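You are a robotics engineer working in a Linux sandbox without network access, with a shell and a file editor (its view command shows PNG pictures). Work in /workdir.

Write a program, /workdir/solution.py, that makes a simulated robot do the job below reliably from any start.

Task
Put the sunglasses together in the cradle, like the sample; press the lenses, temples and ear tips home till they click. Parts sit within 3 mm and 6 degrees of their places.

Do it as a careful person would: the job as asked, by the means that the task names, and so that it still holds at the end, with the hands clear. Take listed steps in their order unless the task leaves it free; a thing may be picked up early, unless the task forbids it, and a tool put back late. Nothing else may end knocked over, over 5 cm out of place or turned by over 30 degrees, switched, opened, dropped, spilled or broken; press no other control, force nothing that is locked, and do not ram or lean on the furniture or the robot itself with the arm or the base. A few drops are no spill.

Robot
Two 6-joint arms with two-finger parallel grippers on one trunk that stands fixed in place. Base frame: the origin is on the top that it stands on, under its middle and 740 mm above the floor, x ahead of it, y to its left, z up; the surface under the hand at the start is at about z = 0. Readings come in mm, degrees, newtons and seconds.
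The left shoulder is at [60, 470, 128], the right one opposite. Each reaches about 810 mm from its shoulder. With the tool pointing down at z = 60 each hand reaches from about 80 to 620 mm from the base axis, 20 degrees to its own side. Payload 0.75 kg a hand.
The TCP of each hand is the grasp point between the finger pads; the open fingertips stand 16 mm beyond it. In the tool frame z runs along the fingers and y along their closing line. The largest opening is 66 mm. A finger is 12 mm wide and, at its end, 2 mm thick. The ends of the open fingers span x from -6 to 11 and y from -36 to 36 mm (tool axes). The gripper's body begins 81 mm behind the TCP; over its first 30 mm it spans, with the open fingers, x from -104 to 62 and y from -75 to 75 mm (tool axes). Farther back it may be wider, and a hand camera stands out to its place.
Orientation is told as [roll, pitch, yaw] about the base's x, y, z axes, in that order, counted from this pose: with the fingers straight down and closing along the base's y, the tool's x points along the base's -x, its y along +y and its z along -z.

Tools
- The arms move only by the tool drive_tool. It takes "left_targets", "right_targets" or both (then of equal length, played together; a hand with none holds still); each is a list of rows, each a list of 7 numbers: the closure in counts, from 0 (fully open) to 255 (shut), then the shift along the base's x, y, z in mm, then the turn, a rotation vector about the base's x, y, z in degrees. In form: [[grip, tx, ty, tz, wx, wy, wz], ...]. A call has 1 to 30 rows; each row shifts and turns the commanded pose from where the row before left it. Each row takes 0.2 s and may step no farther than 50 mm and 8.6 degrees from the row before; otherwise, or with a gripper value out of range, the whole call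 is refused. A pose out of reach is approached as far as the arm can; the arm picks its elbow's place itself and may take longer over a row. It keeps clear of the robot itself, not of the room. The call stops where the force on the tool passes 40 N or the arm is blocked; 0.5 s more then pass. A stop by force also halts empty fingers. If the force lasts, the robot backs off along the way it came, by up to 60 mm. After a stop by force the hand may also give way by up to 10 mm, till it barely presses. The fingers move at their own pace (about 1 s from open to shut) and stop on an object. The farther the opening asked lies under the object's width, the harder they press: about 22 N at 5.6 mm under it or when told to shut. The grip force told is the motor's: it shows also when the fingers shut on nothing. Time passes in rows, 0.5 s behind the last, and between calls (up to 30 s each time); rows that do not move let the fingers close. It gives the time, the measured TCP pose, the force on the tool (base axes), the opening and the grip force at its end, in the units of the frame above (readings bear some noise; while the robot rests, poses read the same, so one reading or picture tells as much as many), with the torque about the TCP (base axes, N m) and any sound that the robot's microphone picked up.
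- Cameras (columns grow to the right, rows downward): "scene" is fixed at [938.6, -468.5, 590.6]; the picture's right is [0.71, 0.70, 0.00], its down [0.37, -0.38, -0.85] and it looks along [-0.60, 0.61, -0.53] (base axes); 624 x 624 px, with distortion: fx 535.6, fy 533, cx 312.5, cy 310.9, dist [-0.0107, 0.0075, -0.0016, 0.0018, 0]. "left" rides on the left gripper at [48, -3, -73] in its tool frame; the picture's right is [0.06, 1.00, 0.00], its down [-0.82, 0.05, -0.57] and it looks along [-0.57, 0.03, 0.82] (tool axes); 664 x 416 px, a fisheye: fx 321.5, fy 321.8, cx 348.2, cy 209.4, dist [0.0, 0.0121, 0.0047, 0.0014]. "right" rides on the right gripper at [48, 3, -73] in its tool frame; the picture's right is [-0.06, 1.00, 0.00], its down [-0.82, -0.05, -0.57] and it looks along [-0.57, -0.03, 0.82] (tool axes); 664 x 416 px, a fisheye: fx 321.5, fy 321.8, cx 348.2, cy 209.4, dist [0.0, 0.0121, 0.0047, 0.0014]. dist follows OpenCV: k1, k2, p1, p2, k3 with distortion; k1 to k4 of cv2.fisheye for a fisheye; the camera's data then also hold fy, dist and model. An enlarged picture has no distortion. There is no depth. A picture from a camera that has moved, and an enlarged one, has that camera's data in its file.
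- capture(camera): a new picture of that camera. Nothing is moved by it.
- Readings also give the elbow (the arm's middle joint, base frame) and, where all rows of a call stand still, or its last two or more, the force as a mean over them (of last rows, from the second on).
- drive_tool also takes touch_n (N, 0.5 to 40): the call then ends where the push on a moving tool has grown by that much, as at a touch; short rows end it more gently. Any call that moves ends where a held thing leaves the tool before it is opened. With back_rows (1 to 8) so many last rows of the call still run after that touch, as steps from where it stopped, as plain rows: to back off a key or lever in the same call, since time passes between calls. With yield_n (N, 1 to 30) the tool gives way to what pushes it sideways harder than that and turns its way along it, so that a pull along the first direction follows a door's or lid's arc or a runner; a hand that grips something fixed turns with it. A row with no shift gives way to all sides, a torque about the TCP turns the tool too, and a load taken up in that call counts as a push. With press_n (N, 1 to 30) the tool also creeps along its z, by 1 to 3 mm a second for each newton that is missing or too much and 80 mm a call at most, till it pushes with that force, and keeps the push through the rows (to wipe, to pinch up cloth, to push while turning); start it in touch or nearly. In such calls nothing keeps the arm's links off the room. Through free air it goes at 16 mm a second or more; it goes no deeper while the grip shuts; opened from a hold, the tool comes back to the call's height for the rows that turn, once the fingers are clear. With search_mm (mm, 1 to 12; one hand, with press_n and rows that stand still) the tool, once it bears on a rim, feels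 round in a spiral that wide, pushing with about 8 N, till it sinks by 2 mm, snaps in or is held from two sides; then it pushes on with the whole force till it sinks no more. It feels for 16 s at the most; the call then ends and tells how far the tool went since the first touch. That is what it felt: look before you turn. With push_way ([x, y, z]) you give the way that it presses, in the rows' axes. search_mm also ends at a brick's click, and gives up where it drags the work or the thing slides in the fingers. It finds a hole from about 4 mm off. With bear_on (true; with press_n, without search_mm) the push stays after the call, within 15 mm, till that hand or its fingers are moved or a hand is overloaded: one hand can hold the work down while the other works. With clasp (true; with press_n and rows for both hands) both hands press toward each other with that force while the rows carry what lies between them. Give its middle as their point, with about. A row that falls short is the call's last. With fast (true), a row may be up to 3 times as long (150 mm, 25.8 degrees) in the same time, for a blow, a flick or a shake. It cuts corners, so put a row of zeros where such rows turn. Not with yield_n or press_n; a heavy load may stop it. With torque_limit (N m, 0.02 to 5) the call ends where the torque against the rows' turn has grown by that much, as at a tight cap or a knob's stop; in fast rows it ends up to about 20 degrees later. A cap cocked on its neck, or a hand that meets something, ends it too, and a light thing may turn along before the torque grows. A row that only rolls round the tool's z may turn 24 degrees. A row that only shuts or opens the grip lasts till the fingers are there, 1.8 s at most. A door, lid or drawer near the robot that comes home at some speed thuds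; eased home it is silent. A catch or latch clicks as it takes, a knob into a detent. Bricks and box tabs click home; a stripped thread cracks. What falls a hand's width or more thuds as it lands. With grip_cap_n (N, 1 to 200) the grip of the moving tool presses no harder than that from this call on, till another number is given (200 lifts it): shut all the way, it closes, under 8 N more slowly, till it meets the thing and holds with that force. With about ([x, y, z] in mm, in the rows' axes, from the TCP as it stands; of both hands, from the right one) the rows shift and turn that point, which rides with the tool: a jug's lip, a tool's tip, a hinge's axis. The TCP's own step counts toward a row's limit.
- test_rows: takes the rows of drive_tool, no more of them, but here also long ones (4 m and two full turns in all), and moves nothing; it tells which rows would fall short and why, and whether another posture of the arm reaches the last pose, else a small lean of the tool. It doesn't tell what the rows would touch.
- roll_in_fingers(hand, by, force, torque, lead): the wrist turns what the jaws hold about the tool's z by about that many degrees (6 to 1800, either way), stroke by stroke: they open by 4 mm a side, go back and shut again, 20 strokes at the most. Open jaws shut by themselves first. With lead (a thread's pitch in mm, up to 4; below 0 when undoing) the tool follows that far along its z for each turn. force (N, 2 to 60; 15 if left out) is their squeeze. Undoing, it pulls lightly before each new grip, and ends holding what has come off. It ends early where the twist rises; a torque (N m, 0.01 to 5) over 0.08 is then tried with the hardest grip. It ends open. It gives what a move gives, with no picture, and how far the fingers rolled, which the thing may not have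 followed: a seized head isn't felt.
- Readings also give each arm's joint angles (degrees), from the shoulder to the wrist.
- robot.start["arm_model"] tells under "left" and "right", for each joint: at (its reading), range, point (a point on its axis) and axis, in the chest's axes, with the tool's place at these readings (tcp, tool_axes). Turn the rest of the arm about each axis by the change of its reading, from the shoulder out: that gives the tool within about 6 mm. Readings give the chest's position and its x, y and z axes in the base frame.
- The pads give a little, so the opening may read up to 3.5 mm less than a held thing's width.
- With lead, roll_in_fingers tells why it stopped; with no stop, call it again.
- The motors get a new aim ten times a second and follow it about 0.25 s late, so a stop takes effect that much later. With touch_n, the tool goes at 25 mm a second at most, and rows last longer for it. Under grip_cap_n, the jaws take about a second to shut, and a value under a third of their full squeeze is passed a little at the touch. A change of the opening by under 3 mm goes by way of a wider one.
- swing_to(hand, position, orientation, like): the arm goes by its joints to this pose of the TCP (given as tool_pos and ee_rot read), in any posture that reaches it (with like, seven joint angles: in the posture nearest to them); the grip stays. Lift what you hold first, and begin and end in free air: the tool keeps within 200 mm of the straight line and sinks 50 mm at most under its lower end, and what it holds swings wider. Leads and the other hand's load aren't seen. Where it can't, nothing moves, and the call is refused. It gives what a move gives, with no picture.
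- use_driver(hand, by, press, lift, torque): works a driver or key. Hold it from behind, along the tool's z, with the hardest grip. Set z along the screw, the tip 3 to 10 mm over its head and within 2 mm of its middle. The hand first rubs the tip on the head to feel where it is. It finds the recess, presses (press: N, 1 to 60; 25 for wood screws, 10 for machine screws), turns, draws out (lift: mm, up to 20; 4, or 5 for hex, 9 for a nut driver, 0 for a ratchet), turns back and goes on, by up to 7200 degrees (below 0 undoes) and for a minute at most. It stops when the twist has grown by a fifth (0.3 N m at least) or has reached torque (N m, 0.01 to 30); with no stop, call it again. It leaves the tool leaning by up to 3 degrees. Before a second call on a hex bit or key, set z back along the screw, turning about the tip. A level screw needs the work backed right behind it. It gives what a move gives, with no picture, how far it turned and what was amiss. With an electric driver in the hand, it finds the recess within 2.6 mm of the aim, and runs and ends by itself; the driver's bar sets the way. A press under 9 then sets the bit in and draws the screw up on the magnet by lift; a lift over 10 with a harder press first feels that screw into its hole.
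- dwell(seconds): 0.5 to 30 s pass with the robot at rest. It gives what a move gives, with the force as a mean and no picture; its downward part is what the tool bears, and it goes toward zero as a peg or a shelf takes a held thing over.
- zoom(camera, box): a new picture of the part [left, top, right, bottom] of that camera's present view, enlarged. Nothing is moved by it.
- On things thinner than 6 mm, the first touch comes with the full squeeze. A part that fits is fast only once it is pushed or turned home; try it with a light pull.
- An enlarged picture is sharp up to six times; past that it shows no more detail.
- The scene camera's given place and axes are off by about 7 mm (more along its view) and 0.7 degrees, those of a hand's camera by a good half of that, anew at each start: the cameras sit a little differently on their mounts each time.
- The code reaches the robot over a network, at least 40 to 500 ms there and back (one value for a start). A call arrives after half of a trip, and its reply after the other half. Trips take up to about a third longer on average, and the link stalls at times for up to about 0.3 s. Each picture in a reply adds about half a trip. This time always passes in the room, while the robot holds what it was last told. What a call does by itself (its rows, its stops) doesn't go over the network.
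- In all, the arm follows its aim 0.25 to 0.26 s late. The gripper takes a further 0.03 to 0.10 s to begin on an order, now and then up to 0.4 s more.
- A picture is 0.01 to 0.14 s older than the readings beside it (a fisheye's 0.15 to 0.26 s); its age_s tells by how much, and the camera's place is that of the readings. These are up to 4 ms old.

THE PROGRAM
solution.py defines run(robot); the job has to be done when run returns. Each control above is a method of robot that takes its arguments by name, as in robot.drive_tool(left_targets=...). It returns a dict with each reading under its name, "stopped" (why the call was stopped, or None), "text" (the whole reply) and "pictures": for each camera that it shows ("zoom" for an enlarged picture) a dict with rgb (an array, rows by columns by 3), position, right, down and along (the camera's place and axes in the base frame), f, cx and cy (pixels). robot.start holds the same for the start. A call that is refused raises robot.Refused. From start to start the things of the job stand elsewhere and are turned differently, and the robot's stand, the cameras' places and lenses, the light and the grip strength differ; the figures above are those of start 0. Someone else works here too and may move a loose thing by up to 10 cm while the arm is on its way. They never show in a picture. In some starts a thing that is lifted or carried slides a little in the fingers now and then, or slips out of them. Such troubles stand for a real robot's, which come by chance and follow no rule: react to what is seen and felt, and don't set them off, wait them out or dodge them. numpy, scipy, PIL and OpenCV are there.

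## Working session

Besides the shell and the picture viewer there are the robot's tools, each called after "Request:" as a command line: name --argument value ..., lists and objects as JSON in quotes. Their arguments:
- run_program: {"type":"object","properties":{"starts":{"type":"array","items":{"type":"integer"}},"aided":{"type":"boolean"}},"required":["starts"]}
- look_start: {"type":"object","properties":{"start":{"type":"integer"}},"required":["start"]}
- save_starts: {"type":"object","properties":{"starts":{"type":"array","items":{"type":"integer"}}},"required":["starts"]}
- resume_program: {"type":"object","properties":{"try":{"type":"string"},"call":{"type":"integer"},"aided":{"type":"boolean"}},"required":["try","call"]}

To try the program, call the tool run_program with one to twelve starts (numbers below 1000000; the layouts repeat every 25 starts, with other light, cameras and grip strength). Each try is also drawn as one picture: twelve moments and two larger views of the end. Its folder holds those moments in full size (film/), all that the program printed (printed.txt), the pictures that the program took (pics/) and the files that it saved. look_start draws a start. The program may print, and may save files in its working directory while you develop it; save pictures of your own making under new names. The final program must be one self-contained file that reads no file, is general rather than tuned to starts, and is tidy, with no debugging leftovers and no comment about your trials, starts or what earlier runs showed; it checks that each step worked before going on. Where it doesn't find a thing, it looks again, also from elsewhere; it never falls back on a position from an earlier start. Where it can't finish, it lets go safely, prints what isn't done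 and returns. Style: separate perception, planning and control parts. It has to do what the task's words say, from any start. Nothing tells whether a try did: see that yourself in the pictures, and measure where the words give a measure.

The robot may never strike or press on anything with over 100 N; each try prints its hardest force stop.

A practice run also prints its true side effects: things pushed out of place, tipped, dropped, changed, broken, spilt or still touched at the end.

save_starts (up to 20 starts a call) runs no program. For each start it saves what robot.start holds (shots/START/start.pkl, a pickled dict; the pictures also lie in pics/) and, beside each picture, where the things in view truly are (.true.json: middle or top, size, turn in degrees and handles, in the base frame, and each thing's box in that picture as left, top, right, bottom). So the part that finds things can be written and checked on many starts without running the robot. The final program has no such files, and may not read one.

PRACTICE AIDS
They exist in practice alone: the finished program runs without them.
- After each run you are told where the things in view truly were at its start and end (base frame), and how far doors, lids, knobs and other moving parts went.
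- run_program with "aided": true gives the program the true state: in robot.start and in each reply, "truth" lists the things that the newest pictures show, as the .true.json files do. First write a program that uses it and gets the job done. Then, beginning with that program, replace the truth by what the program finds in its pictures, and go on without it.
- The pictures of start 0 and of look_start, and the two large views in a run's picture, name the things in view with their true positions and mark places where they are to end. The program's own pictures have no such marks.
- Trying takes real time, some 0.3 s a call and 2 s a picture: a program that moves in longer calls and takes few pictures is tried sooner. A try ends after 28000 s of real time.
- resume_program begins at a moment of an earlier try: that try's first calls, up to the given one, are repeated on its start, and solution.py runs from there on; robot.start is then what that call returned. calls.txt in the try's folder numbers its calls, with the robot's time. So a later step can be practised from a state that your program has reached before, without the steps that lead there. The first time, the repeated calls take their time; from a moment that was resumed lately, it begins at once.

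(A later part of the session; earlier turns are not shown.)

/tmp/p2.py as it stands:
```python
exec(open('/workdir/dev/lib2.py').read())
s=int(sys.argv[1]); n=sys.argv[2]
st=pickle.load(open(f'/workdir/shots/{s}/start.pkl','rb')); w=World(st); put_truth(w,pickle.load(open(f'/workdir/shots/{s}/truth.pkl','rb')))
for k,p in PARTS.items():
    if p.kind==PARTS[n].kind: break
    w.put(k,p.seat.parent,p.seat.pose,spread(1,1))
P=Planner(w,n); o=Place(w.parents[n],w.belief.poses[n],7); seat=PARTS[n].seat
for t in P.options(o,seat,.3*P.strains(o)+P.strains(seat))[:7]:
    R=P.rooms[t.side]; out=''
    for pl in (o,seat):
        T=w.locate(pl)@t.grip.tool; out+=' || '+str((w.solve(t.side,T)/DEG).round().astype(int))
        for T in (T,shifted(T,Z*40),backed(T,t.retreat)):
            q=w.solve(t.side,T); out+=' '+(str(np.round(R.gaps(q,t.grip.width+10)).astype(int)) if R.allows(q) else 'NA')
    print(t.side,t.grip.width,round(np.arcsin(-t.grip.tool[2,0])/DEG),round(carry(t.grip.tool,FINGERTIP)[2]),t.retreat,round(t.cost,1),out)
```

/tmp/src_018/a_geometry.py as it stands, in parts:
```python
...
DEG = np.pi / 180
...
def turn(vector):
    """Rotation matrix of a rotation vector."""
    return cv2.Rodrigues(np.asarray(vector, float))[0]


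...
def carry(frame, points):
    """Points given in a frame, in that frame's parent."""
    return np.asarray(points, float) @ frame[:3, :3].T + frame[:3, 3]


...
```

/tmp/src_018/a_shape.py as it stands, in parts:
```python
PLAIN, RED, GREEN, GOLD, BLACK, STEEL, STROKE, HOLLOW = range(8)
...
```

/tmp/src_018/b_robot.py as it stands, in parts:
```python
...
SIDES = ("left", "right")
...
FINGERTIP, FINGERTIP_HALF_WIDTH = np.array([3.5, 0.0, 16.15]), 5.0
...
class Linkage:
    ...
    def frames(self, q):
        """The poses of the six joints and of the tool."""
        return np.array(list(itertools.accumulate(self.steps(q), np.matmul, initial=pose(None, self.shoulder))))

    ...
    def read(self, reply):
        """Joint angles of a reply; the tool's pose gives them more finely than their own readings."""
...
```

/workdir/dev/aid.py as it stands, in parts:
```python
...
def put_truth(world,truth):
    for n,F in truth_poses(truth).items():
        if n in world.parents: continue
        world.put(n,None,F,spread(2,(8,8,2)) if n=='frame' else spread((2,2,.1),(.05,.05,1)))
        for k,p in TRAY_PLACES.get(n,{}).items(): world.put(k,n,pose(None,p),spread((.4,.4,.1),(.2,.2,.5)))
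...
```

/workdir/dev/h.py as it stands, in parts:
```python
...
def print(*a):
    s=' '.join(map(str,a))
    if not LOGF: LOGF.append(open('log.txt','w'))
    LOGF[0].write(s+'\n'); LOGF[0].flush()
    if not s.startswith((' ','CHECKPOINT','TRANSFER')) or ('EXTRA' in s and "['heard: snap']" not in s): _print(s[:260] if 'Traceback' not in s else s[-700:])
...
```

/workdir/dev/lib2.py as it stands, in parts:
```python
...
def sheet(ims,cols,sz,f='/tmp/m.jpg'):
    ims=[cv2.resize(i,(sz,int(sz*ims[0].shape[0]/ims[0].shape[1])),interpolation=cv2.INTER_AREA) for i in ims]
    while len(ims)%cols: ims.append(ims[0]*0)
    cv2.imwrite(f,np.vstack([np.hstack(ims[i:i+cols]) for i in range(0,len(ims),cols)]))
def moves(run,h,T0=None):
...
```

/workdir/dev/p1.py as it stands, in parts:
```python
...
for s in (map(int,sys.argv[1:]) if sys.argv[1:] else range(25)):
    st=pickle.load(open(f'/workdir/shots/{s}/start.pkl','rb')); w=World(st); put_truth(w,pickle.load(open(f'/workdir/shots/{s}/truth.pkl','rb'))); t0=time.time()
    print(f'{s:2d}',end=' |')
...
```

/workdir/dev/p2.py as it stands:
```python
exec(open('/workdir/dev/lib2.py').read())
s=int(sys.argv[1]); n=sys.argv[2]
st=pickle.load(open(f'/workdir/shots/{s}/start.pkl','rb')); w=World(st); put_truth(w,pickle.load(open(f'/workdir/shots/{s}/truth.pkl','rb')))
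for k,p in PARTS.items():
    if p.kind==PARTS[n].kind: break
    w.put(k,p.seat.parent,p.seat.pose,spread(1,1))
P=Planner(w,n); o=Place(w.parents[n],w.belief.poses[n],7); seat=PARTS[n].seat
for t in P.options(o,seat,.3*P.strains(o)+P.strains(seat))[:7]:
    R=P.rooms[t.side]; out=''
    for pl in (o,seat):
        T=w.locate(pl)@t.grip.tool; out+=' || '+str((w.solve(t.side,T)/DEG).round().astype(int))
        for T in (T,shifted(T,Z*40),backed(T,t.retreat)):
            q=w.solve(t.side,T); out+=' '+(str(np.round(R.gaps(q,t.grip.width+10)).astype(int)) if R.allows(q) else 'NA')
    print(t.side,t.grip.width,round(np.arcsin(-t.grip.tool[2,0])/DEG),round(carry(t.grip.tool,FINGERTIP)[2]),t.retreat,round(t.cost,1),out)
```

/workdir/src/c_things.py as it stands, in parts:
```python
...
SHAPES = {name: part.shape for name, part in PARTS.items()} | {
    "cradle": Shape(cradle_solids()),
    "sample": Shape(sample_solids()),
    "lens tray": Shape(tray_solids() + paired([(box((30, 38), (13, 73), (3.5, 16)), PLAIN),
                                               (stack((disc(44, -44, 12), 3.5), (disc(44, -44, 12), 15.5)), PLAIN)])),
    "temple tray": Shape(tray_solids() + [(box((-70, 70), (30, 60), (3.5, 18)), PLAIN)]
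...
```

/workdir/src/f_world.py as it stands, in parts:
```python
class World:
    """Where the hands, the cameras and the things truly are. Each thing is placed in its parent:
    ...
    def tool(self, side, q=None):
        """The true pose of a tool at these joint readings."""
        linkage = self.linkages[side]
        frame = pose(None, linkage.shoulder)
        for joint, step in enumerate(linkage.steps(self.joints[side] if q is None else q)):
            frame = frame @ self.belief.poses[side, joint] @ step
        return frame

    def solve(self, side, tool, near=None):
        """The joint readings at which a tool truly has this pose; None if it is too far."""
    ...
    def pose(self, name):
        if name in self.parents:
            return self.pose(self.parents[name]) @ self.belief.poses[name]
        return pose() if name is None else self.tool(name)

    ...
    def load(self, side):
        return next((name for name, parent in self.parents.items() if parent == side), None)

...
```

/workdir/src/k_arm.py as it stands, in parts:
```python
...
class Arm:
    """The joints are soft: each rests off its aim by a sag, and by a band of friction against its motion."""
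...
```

View /tmp/m.jpg

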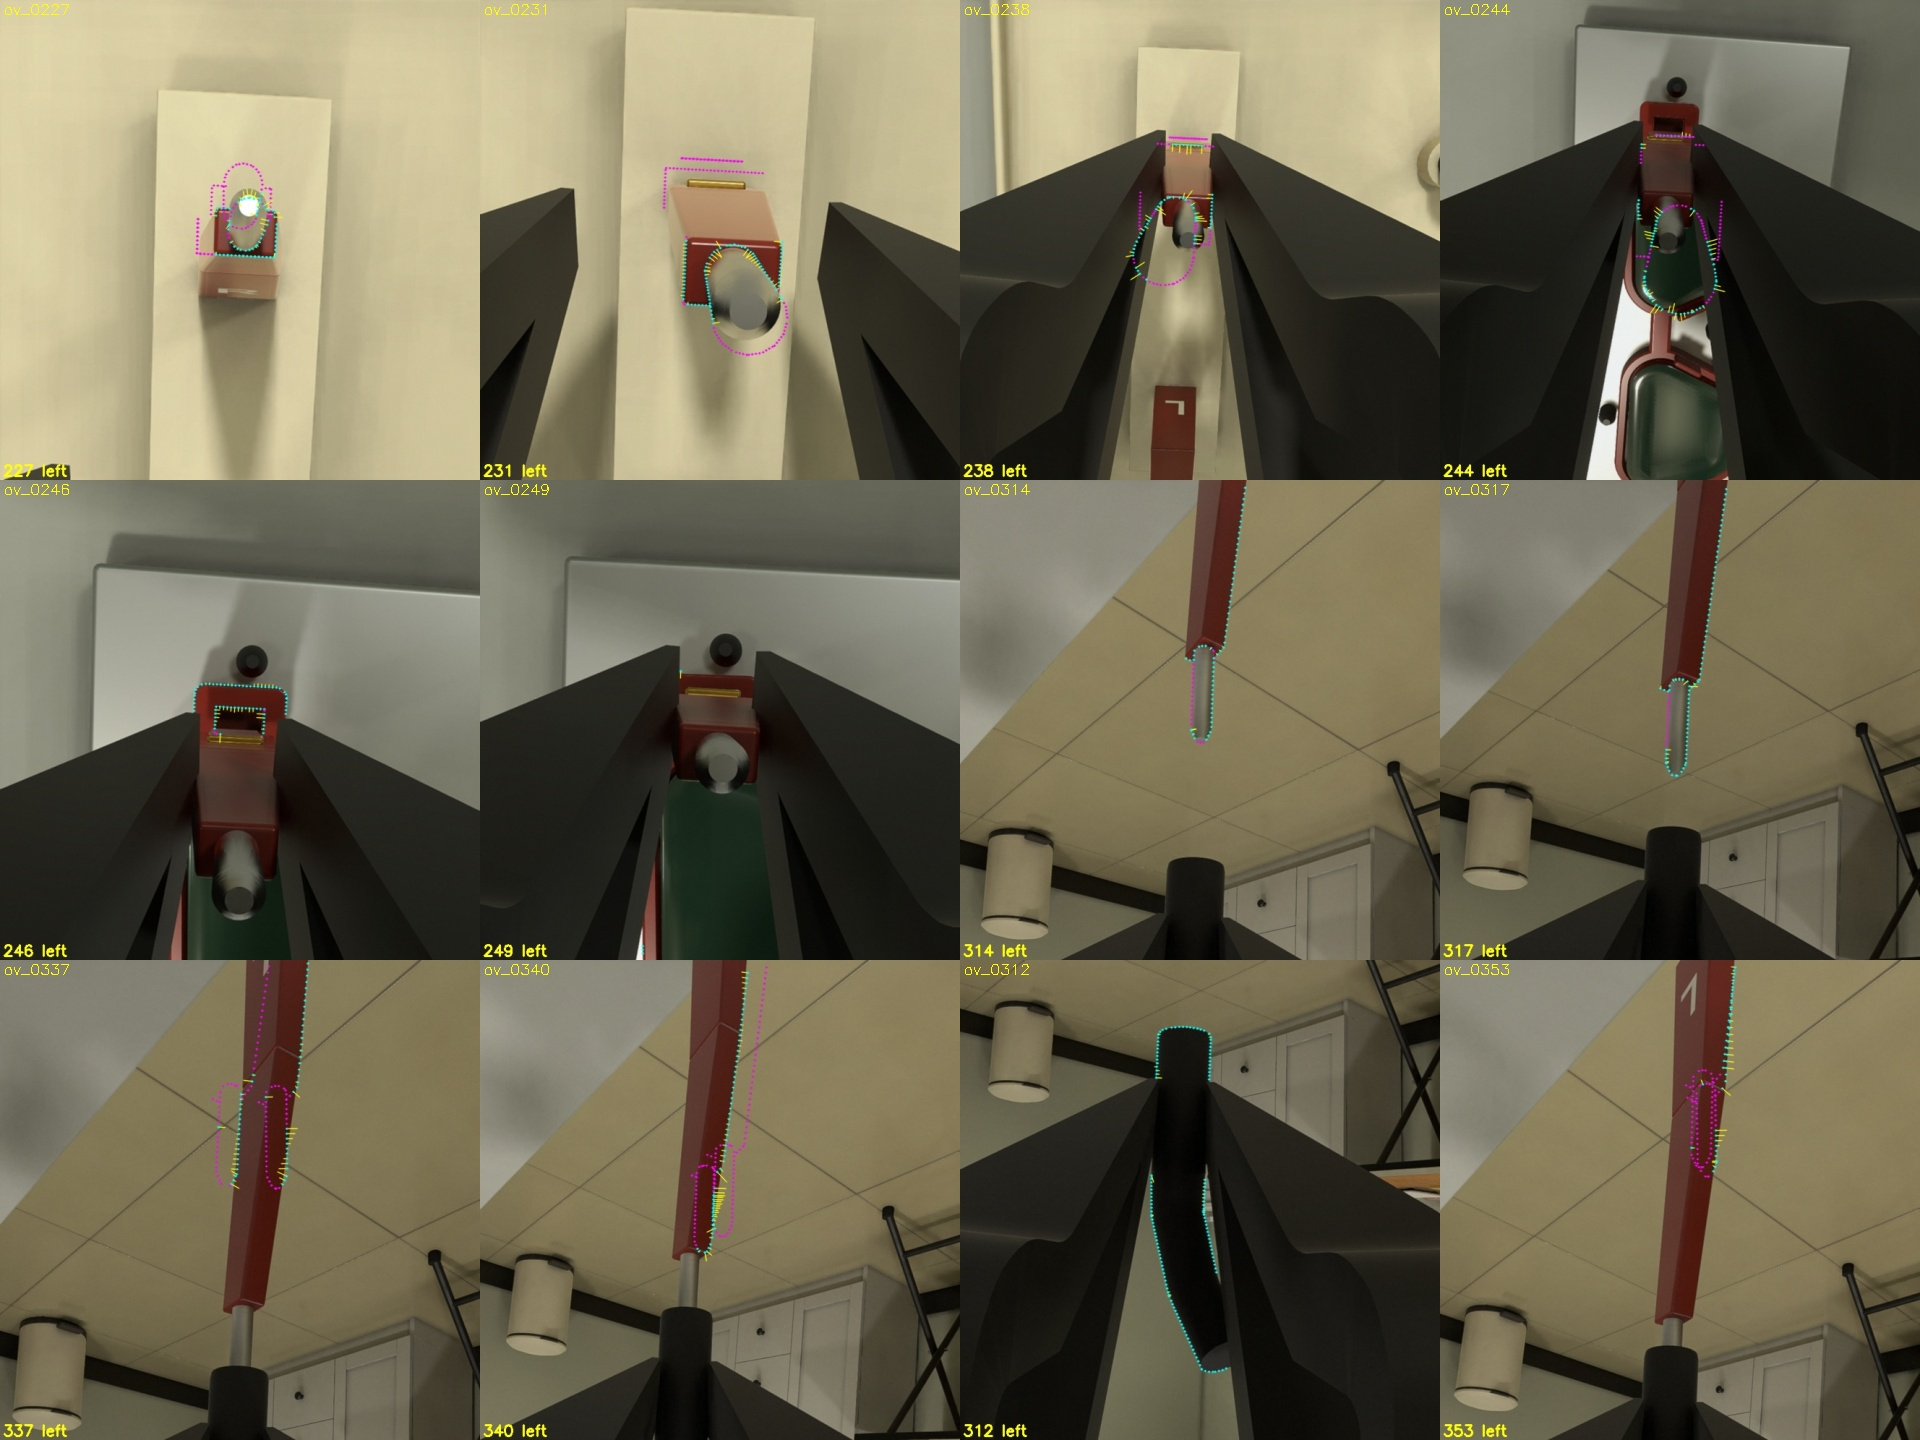

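```bash
cd /workdir; cat > dev/f1.py <<'E'
exec(open('/workdir/dev/lib2.py').read())
run,h,a,b=sys.argv[1],sys.argv[2],int(sys.argv[3]),int(sys.argv[4])
K,M=moves(run,h); L=pickle.load(open(f'/workdir/runs/{run}/log.pkl','rb'))
ex={}
for l in open(f'/workdir/runs/{run}/log.txt'):
    m=re.match(r'\s*\[(\d+)\] EXTRA (.*)',l)
    if m: ex[int(m[1])]=m[2][:40]
p0=None
for n,k,ar,aim,q,r,T in M:
    if a<=n<=b and k!='zoom':
        p=carry(K.tool(q),FINGERTIP); p0=p if p0 is None else p0
        Rz=turn(-Z*q[0])
        tau=(aim-q-Arm.USUAL_SAG)*Arm.STIFFNESS
        print(n,k[:5],'pos',(Rz@(p-p0)).round(1),'aim',(Rz@(carry(K.tool(aim-Arm.USUAL_SAG),FINGERTIP)-p)).round(1),'pull',((aim-q)/DEG).round(2),'F',(Rz@r[h+'_ft_force']).round(1),'w',round(r[h+'_gripper_width'],1),round(r[h+'_finger_force']),ex.get(n,''))
print('q',(q/DEG).round())
E
python3 dev/f1.py 021_start5 left 313 335; python3 dev/f1.py 021_start7 left 230 266
```

```text
313 dwell pos [0. 0. 0.] aim [-0.1 -3.2 13.9] pull [-0.33 -2.12 -0.18  0.2  -0.74 -0.69] F [ 9.8  0.1 -0.4] w 8.8 31 
315 drive pos [  1.8   0.9 -12.6] aim [-0.1 -4.1 -1.5] pull [-0.36 -0.95 -0.   -0.   -0.67 -0.34] F [3.3 0.  2.4] w 8.8 31 
316 dwell pos [  1.8   0.7 -12.9] aim [-0.1 -4.  -1.2] pull [-0.35 -0.95 -0.08  0.   -0.56 -0.34] F [4.1 0.6 2.8] w 8.8 31 
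318 drive pos [  2.    0.6 -20.5] aim [-0.4 -3.4 -5.6] pull [-0.29 -0.63  0.02 -0.09 -0.59  0.19] F [2.3 0.7 2.7] w 8.8 32 
319 drive pos [  2.1  -0.7 -22.7] aim [-0.3  3.1 -3.4] pull [ 0.28 -0.78 -0.1  -0.22 -0.4   0.31] F [-3.8 -1.1  1.7] w 8.8 31 
320 drive pos [  1.9  -0.2 -21.1] aim [ 2.2 -1.3  1.1] pull [-0.14 -0.68 -0.79  0.1  -0.5  -0.46] F [-10.5   0.3  -1.7] w 8.8 31 
321 drive pos [  3.   -0.8 -22.5] aim [1.5 4.5 1.7] pull [ 0.39 -0.92 -0.44 -0.2  -0.65  0.27] F [-12.2  -1.   -2.1] w 8.8 31 
322 drive pos [  2.9   1.1 -22.8] aim [0.9 3.8 4.7] pull [ 0.32 -1.25 -0.38 -0.1  -0.54  0.18] F [-6.6 -1.  -1.4] w 8.8 31 
323 drive pos [  1.5   1.4 -26.1] aim [-1.3  2.9 10.9] pull [ 0.23 -2.19  0.3  -0.09 -0.71  0.06] F [12.1 -0.1  0.8] w 8.8 31 
324 drive pos [  1.    2.8 -24.7] aim [ 2.4 -3.5 12.9] pull [-0.31 -1.57 -0.99  0.08 -0.39 -0.38] F [-5.3  1.3 -3.3] w 8.8 31 
325 drive pos [  2.4  -0.  -21.3] aim [ 2.8 -2.7  6.5] pull [-0.23 -1.03 -0.9  -0.08 -0.6  -0.22] F [-9.6  1.2 -1.9] w 8.8 31 
326 drive pos [  1.9  -0.2 -21.6] aim [ 0.  -2.1 11.4] pull [-0.16 -1.93 -0.2  -0.16 -0.56 -0.14] F [ 2.9  0.6 -1.8] w 8.8 31 
327 drive pos [  1.8  -0.3 -21.4] aim [ 0.3 -1.9 11.2] pull [-0.16 -1.88 -0.23 -0.16 -0.63 -0.13] F [ 3.4  0.6 -1.5] w 8.8 31 
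328 drive pos [  1.6  -0.2 -28.8] aim [-1.1 -2.7  5.2] pull [-0.22 -1.68  0.27 -0.19 -0.75  0.21] F [ 8.9 -0.1  1.4] w 9.0 31 
329 drive pos [  2.5  -1.7 -29.7] aim [-0.2  5.  -3.5] pull [ 0.43 -0.83  0.13 -0.26 -0.8   0.33] F [ 4.9 -1.5  2. ] w 9.0 31 ['heard: pop'] None
330 drive pos [  2.9  -1.4 -29.9] aim [2.2 5.  0.9] pull [ 0.41 -0.68 -0.76 -0.05 -0.49  0.11] F [-12.2  -0.6  -1.1] w 9.0 31 
331 drive pos [  3.7  -1.3 -29.8] aim [ 2.4  4.7 -1.1] pull [ 0.38 -0.5  -0.73 -0.06 -0.62  0.1 ] F [-11.9  -0.7  -0.3] w 9.0 30 
332 drive pos [  4.8  -0.6 -22.2] aim [2.6 2.2 7.7] pull [ 0.18 -1.06 -1.16  0.02 -0.17 -0.31] F [-9.8 -0.2 -2.3] w 9.0 31 
333 drive pos [2.6 1.7 8.4] aim [ 0.5 -0.4 22.2] pull [ 0.06 -2.51 -0.64 -0.64 -0.66  0.46] F [-0.1 -0.2 -5.1] w 9.0 31 
334 dwell pos [2.3 1.7 9. ] aim [ 0.8 -0.5 21.6] pull [ 0.06 -2.43 -0.67 -0.64 -0.71  0.46] F [-0.   1.3 -4. ] w 9.0 31 
q [-10. -10.  89.   0. 110.  -0.]
230 dwell pos [0. 0. 0.] aim [-3.2  2.5 -4.3] pull [ 0.33 -0.4  -0.07  0.19 -0.09 -0.21] F [ 1.  -0.3  2. ] w 29.2 0 
232 drive pos [ 0.7  2.2 -4. ] aim [-1.1  3.3 -3.7] pull [ 0.43 -0.22 -0.51  0.23 -0.04  0.05] F [-2.2 -1.   1.4] w 29.2 0 
233 drive pos [-1.8  2.6 -5.2] aim [-3.6  3.3 -0.8] pull [ 0.47 -1.17  0.18  0.21 -0.18  0.07] F [ 5.3 -1.  -0.2] w 29.2 0 
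234 drive pos [-3.   3.9 -9.3] aim [-3.7  3.6 -3.3] pull [ 0.51 -0.73  0.16  0.25 -0.3  -0.14] F [3.5 0.1 2. ] w 29.2 0 
235 drive pos [-3.4  4.3 -9.2] aim [-3.4  3.3 -3.4] pull [ 0.48 -0.72  0.13  0.19 -0.37 -0.14] F [ 1.  -1.   0.6] w 11.2 33 
236 drive pos [-1.9  4.7 22.3] aim [0.  2.1 4. ] pull [ 0.25 -1.65 -0.38  0.19 -0.09  0.09] F [-0.4  0.6 -4.3] w 9.2 0 
237 dwell pos [-1.7  4.8 22.6] aim [-0.2  1.9  3.7] pull [ 0.24 -1.62 -0.35  0.16 -0.08  0.03] F [ 0.5  0.4 -4.5] w 8.3 33 
239 dwell pos [-1.6  4.8 22.8] aim [-0.3  2.   3.5] pull [ 0.23 -1.63 -0.29  0.18 -0.13  0.06] F [ 0.5 -0.9 -3.2] w 8.3 33 
241 drive pos [ 302.9 -132.7  142.5] aim [ 1.8 -4.  -0.5] pull [-0.36 -0.81 -0.4  -0.05 -0.6  -0.83] F [-10.4   0.9  -4.3] w 8.3 33 
242 drive pos [ 327.4 -142.    38.5] aim [ 0.6 -4.3 -1.6] pull [-0.34 -0.86 -0.21 -0.15 -0.47 -0.37] F [-11.9   0.4  -1.3] w 8.3 33 
243 dwell pos [ 327.4 -142.    37.4] aim [ 0.6 -4.2 -0.6] pull [-0.34 -1.01 -0.1  -0.13 -0.57 -0.38] F [-12.4   0.8  -1.7] w 8.3 33 
245 dwell pos [ 327.5 -142.2   37.5] aim [ 0.5 -4.  -0.6] pull [-0.34 -1.02 -0.09 -0.08 -0.56 -0.39] F [-10.9   0.4  -2.9] w 8.3 33 
247 drive pos [ 332.7 -142.8   32. ] aim [ -5.1  -0.1 -12.9] pull [-0.01 -0.52  0.78  0.02 -0.11  0.42] F [ 6.9 -0.9  9.8] w 8.3 34 
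248 dwell pos [ 330.7 -143.2   27.5] aim [-3.   0.7 -8.4] pull [ 0.05 -0.52  0.08  0.07  0.11  0.31] F [ 1.7 -0.4  2.1] w 8.3 33 
250 drive pos [ 330.3 -143.    25.6] aim [ -9.2   0.2 -20.2] pull [ 0.02 -0.31  1.45  0.02  0.06  0.42] F [ 7.5  0.9 11. ] w 8.5 33 ['heard: snap'] None
251 drive pos [ 330.2 -143.2   25.6] aim [-13.2   2.  -38.4] pull [ 0.19  1.13  1.71 -0.03  0.28  0.43] F [ 5.   0.1 17.3] w 8.3 33 
252 drive pos [ 330.7 -143.5   25.9] aim [-19.1   1.5 -52.1] pull [0.1  1.84 2.51 0.18 0.5  0.32] F [ 7.  -1.1 23.7] w 8.3 33 
253 drive pos [ 330.3 -144.6   25.8] aim [-25.9   8.6 -63.9] pull [0.75 2.32 3.4  0.29 0.83 0.5 ] F [ 9.4 -1.3 28.9] w 8.5 33 
254 drive pos [ 320.6 -142.     3. ] aim [-24.8   0.5 -54.6] pull [0.01 1.92 2.77 0.23 0.98 0.01] F [ 9.3  0.1 24.1] w 10.6 33 
255 drive pos [ 320.8 -141.9    2.9] aim [-21.1  -2.  -57.9] pull [-0.25  2.94  1.54  0.32  1.24 -0.12] F [-11.    0.7  23.5] w 10.6 33 
256 drive pos [ 321.6 -141.9    2.8] aim [-19.5  -2.3 -54.7] pull [-0.27  2.71  1.46  0.28  1.05 -0.15] F [-10.9   0.9  22.4] w 10.6 33 
257 drive pos [ 322.3 -142.1    2.7] aim [-18.4   1.6 -51.5] pull [0.15 2.46 1.42 0.02 0.96 0.34] F [-10.5  -0.3  22. ] w 10.4 33 
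258 drive pos [ 322.6 -142.1    2.7] aim [-16.9   0.8 -48.6] pull [0.05 2.35 1.12 0.12 1.08 0.2 ] F [-8.9  0.6 20.3] w 10.4 33 
259 drive pos [ 324.  -142.2    2.9] aim [-16.6   1.2 -45.2] pull [0.1  1.94 1.3  0.09 0.96 0.21] F [-9.2  0.2 19.3] w 10.6 33 
260 drive pos [ 324.8 -142.1    2.8] aim [-20.8   0.4 -48.5] pull [0.01 1.61 2.42 0.15 0.63 0.15] F [ 5.1 -0.5 22.6] w 10.6 33 
261 drive pos [ 325.  -142.2    2.7] aim [-15.8   1.  -41.8] pull [0.05 1.67 1.22 0.22 1.02 0.15] F [-7.6  0.  17.7] w 10.6 33 
262 drive pos [ 323.7 -142.1    2.5] aim [-18.1   0.5 -35. ] pull [0.01 0.59 1.9  0.19 1.22 0.09] F [ 9.1  0.5 14.7] w 10.6 33 
263 drive pos [ 322.  -142.     2.5] aim [-17.5   0.3 -32.9] pull [-0.    0.48  1.76  0.16  1.31  0.08] F [ 9.9 -0.4 13.4] w 10.6 33 
264 drive pos [ 310.3 -142.1  -29.8] aim [-1.9  0.5 -4.4] pull [-0.01 -0.7  -0.15  0.24 -0.1   0.13] F [ 3.5 -1.2 -0.8] w 0.0 24 ['stopped in row 1 (left hand): the held
265 drive pos [ 310.2 -139.8  -28.9] aim [-2.2 -3.  -5.3] pull [-0.22 -0.65 -0.08 -0.25 -0.12  0.13] F [-1.9  0.9 -0.2] w 22.0 0 
266 drive pos [ 277.5 -138.1   51.1] aim [-4.7  3.9 -2.2] pull [ 0.28 -1.38  0.49  0.37  0.11  0.06] F [ 9.8 -0.5  0.3] w 22.0 0 
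q [-10. -10.  90.   0. 110.  -0.]
```

```bash
cd /workdir; for r in runs/021_start{0,1,3,6} runs/018_start*; do echo == $r; f=$r/log.txt; [ -f $f ] || f=$r/printed.txt; awk '/TRANSFER .* ear tip/,0' $f | grep -v "settle\|sees\|CHECK\|width" | cut -c1-100; done
```

```text
== runs/021_start0
TRANSFER right ear tip left 10 12 0.56 right temple
  [310] EXTRA ['heard: pop'] None
   lower (0, 0) [ 1.04 -0.1  10.17]
  [311] EXTRA ['heard: snap'] None
   press 2 [ 1.11 -0.88  2.15]
  [312] EXTRA ['heard: snap'] None
   press 5 [ 0.69 -0.33 -0.03]
TRANSFER left ear tip left 10 12 0.55 left temple
   lower (0, 0) [ 0.51 -0.47  9.76]
   press 2 [ 1.08 -1.34  3.72]
  [342] EXTRA ['heard: snap'] None
   press 5 [ 0.22 -0.21 -0.17]
END mounted 7 clicks 6 calls 348 real 644 cpu 18
== runs/021_start1
TRANSFER right ear tip left 10 24 0.84 right temple
   lower (0, 0) [ 0.9  -0.99 10.63]
   lower (0, 0) [ 0.15 -1.21  9.55]
   press 2 [-0.15 -1.04  1.99]
  [319] EXTRA ['heard: snap'] None
   press 5 [ 0.07 -0.44 -0.52]
TRANSFER left ear tip left 10 0 0.45 left temple
  [346] EXTRA ['heard: pop'] None
   lower (0, 0) [-0.58 -1.71 11.28]
   lower (0, 0) [-0.54 -1.93 10.08]
  [348] EXTRA ['heard: snap'] None
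   press 2 [-0.43 -1.05  4.16]
  [349] EXTRA ['heard: snap'] None
   press 5 [-0.45 -0.48 -0.2 ]
END mounted 7 clicks 6 calls 355 real 677 cpu 14
== runs/021_start3
TRANSFER right ear tip left 10 0 0.66 right temple
   lower (0, 0) [-0.3  -0.33 11.  ]
   lower (0, 0) [-0.46 -0.04  9.52]
   press 2 [-0.27 -0.97  3.32]
  [326] EXTRA ['heard: snap'] None
   press 5 [-0.59  0.14 -0.08]
TRANSFER left ear tip left 10 0 0.46 left temple
  [356] EXTRA ['heard: pop'] None
   lower (0, 0) [ 0.12 -1.1  11.3 ]
   lower (0, 0) [-0.14 -0.66  8.41]
  [358] EXTRA ['heard: snap'] None
   press 2 [ 0.62 -0.71  1.99]
  [359] EXTRA ['heard: snap'] None
   press 5 [ 0.37 -0.45  0.3 ]
END mounted 7 clicks 6 calls 365 real 704 cpu 12
== runs/021_start6
TRANSFER right ear tip right 10 -24 1.3 right temple
  [312] EXTRA ['heard: pop'] None
   lower (0, 0) [-0.01 -0.11 10.53]
   lower (0, 0) [ 0.3  -0.85  9.89]
  [314] EXTRA ['heard: snap'] None
   press 2 [0.07 0.15 4.01]
  [315] EXTRA ['heard: snap'] None
   press 5 [ 0.18  0.07 -0.26]
TRANSFER left ear tip right 10 0 0.51 left temple
   lower (0, 0) [ 0.52  0.05 10.11]
   press 2 [0.36 0.97 4.95]
  [346] EXTRA ['heard: snap'] None
   press 5 [ 0.49  0.65 -0.22]
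END mounted 7 clicks 6 calls 352 real 618 cpu 15
== runs/018_start1
== runs/018_start12
TRANSFER left ear tip left 10 24 0.71 left temple
   lower (0, 0) [ 0.91 -0.67 10.31]
   press 2 [ 0.37 -0.62  4.76]
  [309] EXTRA ['heard: snap'] None
   press 5 [0.14 1.38 0.3 ]
  [310] EXTRA ['heard: pop'] None
TRANSFER right ear tip left 10 12 0.54 right temple
   lower (0, 0) [ 0.05 -0.9  11.82]
   lower (0, 0) [-0.05 -0.72  8.81]
   press 2 [ 0.12 -0.52  1.87]
  [341] EXTRA ['heard: snap'] None
   press 5 [ 0.04 -0.47 -0.08]
END mounted 7 calls 347 real 604 cpu 14
== runs/018_start3
== runs/018_start4
TRANSFER right ear tip left 10 12 0.51 right temple
   lower (0, 0) [ 0.12 -0.11  9.13]
   press 2 [ 1.24 -0.99  3.6 ]
  [264] EXTRA ['heard: snap'] None
   press 5 [ 0.17  0.48 -0.35]
TRANSFER left ear tip left 10 0 0.5 left temple
   lower (0, 0) [ 0.2  -0.64  9.66]
   press 2 [ 0.46 -0.78  2.91]
  [295] EXTRA ['heard: snap'] None
   press 5 [ 0.2  -0.56 -0.77]
END mounted 7 calls 301 real 510 cpu 13
```

```bash
cd /workdir; cat > dev/f2.py <<'E'
exec(open('/workdir/dev/lib2.py').read())
for run in sys.argv[1:]:
  for h in SIDES:
    K,M=moves(run,h); M=[m for m in M if m[1] not in('zoom','capture')]
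    Q=np.array([m[4] for m in M]); A=np.array([m[3] for m in M]); D=np.diff(Q,axis=0)/DEG; P=((A-Q)/DEG)[1:]; Q=Q[1:]
    mine=np.array([m[1]=='drive_tool' and h+'_targets' in m[2] for m in M])[1:]
    if mine.sum()<30: continue
    F=np.array([K.frames(q) for q in Q]); out=[];sg=[];rs=[]
    for j in range(6):
        ax=F[:,j,:3,:3]@K.AXES[j]
        lev=lambda p:np.cross(p-F[:,j,:3,3],-Z).__mul__(ax).sum(1)/1000
        hand=lev(F[:,6,:3,3]-110*F[:,6,:3,2]-10*F[:,6,:3,0])*.9
        g=hand+(lev(F[:,2,:3,3]*.4+F[:,3,:3,3]*.6)*.8 if j<3 else 0)+(lev(F[:,2,:3,3])*.55 if j<2 else 0)
        ok=mine&(abs(D[:,j])>.12)&(abs(D[:,j])<3)
        B=np.c_[np.sign(D[:,j]),g*9.8,np.ones(len(g))][ok]; y=P[ok,j]; w=np.ones(len(y))
        for it in range(8):
            c=np.linalg.solve(B.T@(B*w[:,None])+np.diag([0,.01,.5]),B.T@(w*y)); r=y-B@c; w=1/(1+(r/.15)**2)
        out.append(c[0]); sg.append(c[1:]); rs.append(1.48*np.median(abs(r)))
    print(run,h[0],'band',np.array(out).round(2),'sag',np.array(sg)[1:5,0].round(2),'off',np.array(sg)[:,1].round(2),'res',np.array(rs).round(2))
E
python3 dev/f2.py 018_start4 018_start12 021_start{0,1,3,5,6,7}; grep -h "TRANSFER.*t temple [lr]" runs/021_start*/log.txt | cut -c10- | tr '\n' ';'; python3 dev/p2.py 8 "right ear tip"; python3 dev/p2.py 7 "right temple"
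```

```text
018_start4 l band [ 0.24  0.62  0.59 -0.    0.1   0.28] sag [-0.11 -0.13 -0.55 -0.56] off [-0.02 -0.2  -0.06 -0.02  0.08 -0.1 ] res [0.08 0.12 0.19 0.12 0.23 0.24]
018_start4 r band [0.31 0.62 0.51 0.02 0.05 0.2 ] sag [-0.14 -0.03 -0.41 -0.82] off [-0.06 -0.2  -0.19 -0.04 -0.14  0.06] res [0.15 0.15 0.24 0.07 0.22 0.19]
018_start12 l band [0.24 0.12 0.49 0.06 0.13 0.19] sag [-0.08  0.02  0.14 -0.41] off [-0.01 -0.13 -0.29 -0.05 -0.06 -0.05] res [0.12 0.16 0.22 0.06 0.19 0.21]
018_start12 r band [ 0.22  0.66  0.55 -0.01  0.13  0.17] sag [-0.09 -0.19 -0.62  0.45] off [ 0.12 -0.28  0.02  0.03  0.15  0.08] res [0.14 0.19 0.33 0.15 0.23 0.14]
021_start0 l band [0.22 0.62 0.61 0.01 0.11 0.19] sag [-0.09 -0.1  -0.86 -0.42] off [ 0.02 -0.44 -0.07 -0.04 -0.07 -0.01] res [0.11 0.23 0.28 0.1  0.22 0.23]
021_start0 r band [ 0.31  0.62  0.47 -0.07  0.05  0.17] sag [-0.13 -0.08 -0.66 -0.95] off [ 0.06 -0.09 -0.09 -0.04 -0.04  0.19] res [0.14 0.18 0.29 0.16 0.27 0.19]
021_start1 l band [ 0.24 -0.06  0.54  0.03 -0.    0.27] sag [-0.03 -0.12 -0.82 -0.24] off [ 0.12  0.02 -0.05 -0.04 -0.08  0.02] res [0.17 0.28 0.37 0.13 0.26 0.23]
021_start1 r band [0.25 0.69 0.5  0.09 0.11 0.25] sag [-0.11 -0.1  -1.25 -1.23] off [ 0.09 -0.37 -0.03  0.04 -0.08  0.06] res [0.13 0.16 0.2  0.1  0.18 0.17]
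021_start3 l band [0.3  0.43 0.66 0.06 0.11 0.15] sag [-0.05 -0.17 -0.64 -1.28] off [-0.06 -0.52  0.02 -0.02  0.1  -0.03] res [0.11 0.33 0.25 0.09 0.24 0.31]
021_start3 r band [ 0.39  0.66  0.48  0.01 -0.03  0.21] sag [-0.11 -0.12 -0.26 -0.01] off [ 0.03 -0.19 -0.01  0.03 -0.01 -0.07] res [0.2  0.19 0.24 0.07 0.23 0.27]
021_start5 l band [0.31 0.65 0.57 0.11 0.11 0.29] sag [-0.11 -0.09  0.03 -0.31] off [ 0.05 -0.25 -0.2  -0.06  0.07 -0.01] res [0.11 0.4  0.4  0.2  0.28 0.22]
021_start5 r band [ 0.32  0.69  0.36 -0.02 -0.02  0.04] sag [-0.14 -0.04 -0.65 -1.09] off [ 0.06 -0.14 -0.16 -0.02 -0.09  0.07] res [0.1  0.23 0.4  0.09 0.28 0.19]
021_start6 l band [ 0.36  0.56  0.52 -0.02  0.06  0.34] sag [-0.08 -0.15 -0.42 -0.34] off [ 0.12 -0.29 -0.1  -0.   -0.06 -0.05] res [0.16 0.2  0.28 0.12 0.2  0.34]
021_start6 r band [0.32 0.42 0.49 0.06 0.2  0.32] sag [-0.1  -0.11 -0.83 -0.19] off [ 0.06 -0.12 -0.09  0.06  0.02  0.06] res [0.12 0.32 0.29 0.14 0.24 0.24]
021_start7 l band [0.29 0.73 0.4  0.02 0.07 0.17] sag [-0.16 -0.02 -1.12 -0.81] off [-0.01  0.02 -0.11 -0.03 -0.25  0.01] res [0.07 0.34 0.46 0.16 0.35 0.19]
021_start7 r band [0.3  0.67 0.36 0.02 0.12 0.37] sag [-0.13 -0.11 -0.89  0.02] off [ 0.06 -0.06 -0.05  0.02 -0.1  -0.15] res [0.05 0.2  0.31 0.06 0.18 0.21]
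right temple left 5.5 10 0.6 frame;left temple left 5.5 0 0.4 frame;right temple left 11.9 -10 2.0 frame;left temple left 5.5 0 0.36 frame;right temple left 5.5 0 0.69 frame;left temple left 5.5 0 0.36 frame;left temple left 5.5 -40 2.59 frame;right temple left 5.5 20 1.01 frame;right temple right 10.8 20 3.58 frame;left temple right 5.5 0 0.36 frame;right temple left 11.9 -20 3.21 frame;left 10 48 14 50 1.1  || [ -35   42   75   10  110 -168] [ 1 -6] [27 18] NA || [-50  44  53 -10  36  14] [ 7 21] [27 51] [46 35]
left 10 48 12 50 1.4  || [ -39   40   80   17  105 -159] [-2 -6] [27 17] [ 5 40] || [-46  48  46 -28  45  40] [ 7 24] [27 54] [44 30]
left 10 -48 14 60 1.6  || [-30  45  71   2 112   2] [-12  -1] [19 27] NA || [-55  43  55  15  35 160] [ 7 35] [29 38] [ 56 125]
left 10 -48 14 55 1.6  || [-35  44  73  10 110  12] [-3 -2] [21 27] NA || [ -50   43   56  -11   34 -166] [7 6] [29 27] [51 55]
left 10 60 13 45 1.7  || [ -40   48   72   21  117 -159] [-5 -3] NA NA || [-45  43  62 -55  30  66] [8 2] [30 37] [39 10]
left 10 -48 12 50 1.8  || [-39  41  78  17 105  20] [-5  0] [20 26] [ 0 26] || [ -46   47   49  -29   43 -139] [ 7 -5] [28 22] [44 45]
left 10 -48 14 65 1.9  || [-25  44  72  -7 111  -8] [-2 11] [18 27] NA || [-59  48  47  32  46 135] [ 7 29] [29 59] [ 61 130]
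left 12.8 30 21 65 1.5  || [ -36   19  105   21   79 -144] [ 10 -12] [21  8] [14 38] || [-46  42  65 -10  45  19] [ 9 52] [ 40 122] [ 55 130]
left 12.8 20 21 95 1.5  || [ -33   14  110   16   70 -139] [ 10 -15] [34 17] [ 35 140] || [-47  50  47  -5  64  14] [ 9 97] [ 44 137] [ 84 175]
left 12.8 -20 21 100 1.7  || [-34  15 109  16  70  40] [11 -6] [26 32] [ 35 142] || [ -47   48   51   -5   62 -165] [10 86] [ 46 135] [ 94 128]
left 12.8 -30 21 70 1.8  || [-37  20 104  21  79  36] [11 -4] [16 23] [13 96] || [ -46   40   67  -10   43 -161] [10 38] [ 43 100] [62 97]
left 11.866666666666667 30 35 70 1.9  || [ -36   18  104   21   81 -143] [ 14 -13] [30 20] [ 20 140] || [-46  41  63  -9  47  18] [19 68] [ 52 136] [ 69 137]
left 12.8 40 22 50 2.0  || [ -39   25  100   25   87 -147] [ 10 -14] [15  2] [11 21] || [-45  37  77 -20  28  29] [ 9 32] [39 74] [41 99]
left 11.866666666666667 20 35 90 2.1  || [ -33   13  109   15   73 -138] [22 -8] [42 30] [ 42 139] || [-47  49  45  -5  67  14] [ 21 111] [ 55 151] [ 91 180]
```

```bash
cd /workdir; cat > dev/p3.py <<'E'
exec(open('/workdir/dev/lib2.py').read())
ims=[]
for s in range(25):
    st=pickle.load(open(f'/workdir/shots/{s}/start.pkl','rb')); w=World(st); put_truth(w,pickle.load(open(f'/workdir/shots/{s}/truth.pkl','rb')))
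    im=np.full((300,380,3),255,np.uint8); px=lambda p:np.c_[190-p[:,1]/3.2,215-p[:,0]/3.2].astype(np.int32)
    for n in w.parents:
        for c,col in SHAPES[n].solids: cv2.polylines(im,[cv2.convexHull(px(carry(w.pose(n),c)))],True,(0,0,200) if col==RED else (0,150,0) if col==GREEN else (200,0,0) if n=='cradle' else (120,120,120))
    for y in (470,-470):
        c=tuple(map(int,px(np.array([[60,y]]))[0])); cv2.circle(im,c,25,(0,0,0)); cv2.circle(im,c,int(560/3.2),(200,200,200))
    cv2.circle(im,(190,215),14,(0,0,0)); cv2.putText(im,str(s),(5,22),0,.8,(0,0,0),2); im[-1]=im[:,-1]=0; ims.append(im)
sheet(ims,5,380)
E
python3 dev/p3.py; python3 dev/p1.py | cut -c1-200
```

```text
 0 |Fr w17  15 0.9|Lr w37  -0 0.4>Ll w37  -4 0.9|Rr w37  24 2.1|Rl w 6  10 0.6|Ll w 6  -0 0.4|Rl w10  12 0.6|Ll w10  12 0.6|6.2
 1 |Fr w17  -0 0.9|Lr w37  -4 0.9|Rr w37 -16 1.7|Rl w12 -10 2.0|Ll w 6  -0 0.3|Rl w10  24 0.9|Ll w10  -0 0.4|2.0
 2 |Fr w17  -0 0.6|Rr w37  -4 1.0|Lr w37  -4 0.7|Ll w 6  20 1.4|Rl w 6  -0 0.3|Ll w10  24 0.9|Rl w10  -0 0.5|1.2
 3 |Fl w17   7 0.6|Lr w37   4 0.9|Rr w37  -0 0.7|Rl w 6  -0 0.7|Ll w 6  -0 0.4|Rl w10  -0 0.7|Ll w10  -0 0.5|1.4
 4 |Fr w17  -0 0.4|Rr w37   8 1.0|Lr w37  -0 0.8|Rl w 6  10 0.6|Ll w 6  -0 0.3|Rl w10  12 0.5|Ll w10  12 0.5|1.4
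 5 |Fr w17  -0 0.5|Lr w37   8 1.1|Rr w37   4 0.8|Ll w 6 -40 2.6|Rl w 6  20 1.0|Ll w10  48 2.1|Rl w10  36 0.9|3.5
 6 |Fl w17  -0 0.4|Ll w37  -4 0.9|Rl w37 -20 2.3|Rr w11  20 3.5|Lr w 6  -0 0.4|Rr w10 -24 1.3|Lr w10  -0 0.5|4.3
 7 |Fl w17  -0 0.6|Lr w37  -0 0.5>Ll w37   4 0.9|Rr w37  -0 0.5>Rl w37  12 1.4|Rl w12 -20 3.2|Ll w 6  -0 0.3|Rl w10  36 1.7|Ll w10  -0 0.5|16.0
 8 |Fr w17  15 1.0|Lr w37 -20 2.6|Rr w37  -8 1.5|Rl w11 -40 5.0|Ll w 6  20 1.1|Ll w10  24 1.1|  -------------  |5.2
 9 |Fl w17  -0 0.4|Ll w37  -4 0.9|Rl w37 -20 2.3|Rr w 6  30 1.8|Lr w 6  -0 0.3|Rr w10  36 1.1|Lr w10  -0 0.5|2.0
10 |Fr w17  -0 0.3>Fl w17  -0 0.4|Lr w37  -0 0.4>Ll w37  -4 0.9|Rr w37  -0 0.4>Rl w37  -4 0.8|Ll w 6  10 0.6|Rl w 6  -0 0.4|Ll w10  12 0.6|Rl w10  -0 0.5|28.0
11 |Fr w13  12 2.0|Lr w50  12 2.7|Rr w50  12 2.4|Ll w11 -40 4.5|Rl w 6  20 1.1|Ll w10  48 2.6|Rl w10  24 1.0|10.5
12 |Fr w17   7 1.0|Lr w37  -4 1.1|Rr w37   4 0.8|Ll w 6  10 0.8|Rl w 6  10 0.5|Ll w10  24 0.7|Rl w10  12 0.5|1.4
13 |Fr w17  15 0.8|Rr w37   4 0.9|Lr w37  -0 0.7|Rl w 6  40 1.7|Ll w 6  30 1.0|Rl w10  48 1.9|Ll w10  36 1.2|1.0
14 |Fr w17  -0 0.3|Rr w37  -0 0.7|Lr w37  -4 0.7|Ll w 6  20 0.8|Rl w 6  20 0.6|Ll w10  24 0.8|Rl w10  24 0.8|1.1
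15 |Fr w17  -0 0.5|Rr w37  -0 0.8|Lr w37  -4 0.7|Rl w 6  20 0.9|Ll w 6  10 0.4|Rl w10  24 0.8|Ll w10  -0 0.5|1.5
16 |Fr w17  15 1.1|Rr w50  20 2.9|Lr w37  12 1.6|Rl w 6  30 1.3|Ll w 6  -0 0.4|Rl w10  24 0.9|Ll w10  12 0.5|6.1
17 |Fl w17  -0 0.4|Ll w37  -4 0.9|Rl w37  -8 1.1|Rr w 6  30 2.8|Lr w 6  -0 0.4|Rr w10  36 1.6|Lr w10  -0 0.5|3.6
18 |Fr w17  15 0.9|Lr w37  -8 1.1|Rr w37  -4 0.8|Rl w 6  -0 1.1|Ll w 6  -0 0.4|Rl w10  -0 0.6|Ll w10  -0 0.4|1.8
19 |Fr w17  -0 0.5|Lr w37  -0 0.8|Rr w37  -0 0.7|Ll w 6  20 0.7|Rl w 6  10 0.5|Ll w10  24 0.7|Rl w10  24 0.7|1.1
20 |Fr w17  -0 0.4|Rr w37  12 2.0|Lr w37   4 0.9|Ll w 6  10 0.7|Rl w 6  10 1.2|Ll w10  12 0.8|Rl w10  -0 0.6|1.8
21 |Fr w17  -0 0.5|Rr w37  12 1.4|Lr w37   4 0.8|Rl w 6  50 2.0|Ll w 6  20 0.8|Rl w10  36 1.3|Ll w10  24 1.0|0.8
22 |Fr w17   7 1.2|Rr w37 -16 1.5>Rl w37  -4 1.0|Lr w37  -0 0.7|Ll w 6  10 0.9|Rl w 6  10 0.8|Ll w10  24 0.9|Rl w10  12 0.6|4.7
23 |Fl w17   7 0.9|Rl w37 -16 1.3>Rr w37  -4 1.0|Ll w37 -12 1.4|Lr w 6  10 0.9|Rr w12 -10 2.6|Lr w10  -0 0.6|Rr w10 -12 1.2|5.6
24 |Fr w17  -0 0.5|Rr w37 -16 1.3>Rr w37  -0 1.3|Lr w37  -0 0.8|Ll w 6  10 0.7|Rl w 6  20 1.4|Ll w10  12 0.7|Rl w10  12 0.6|6.3
```

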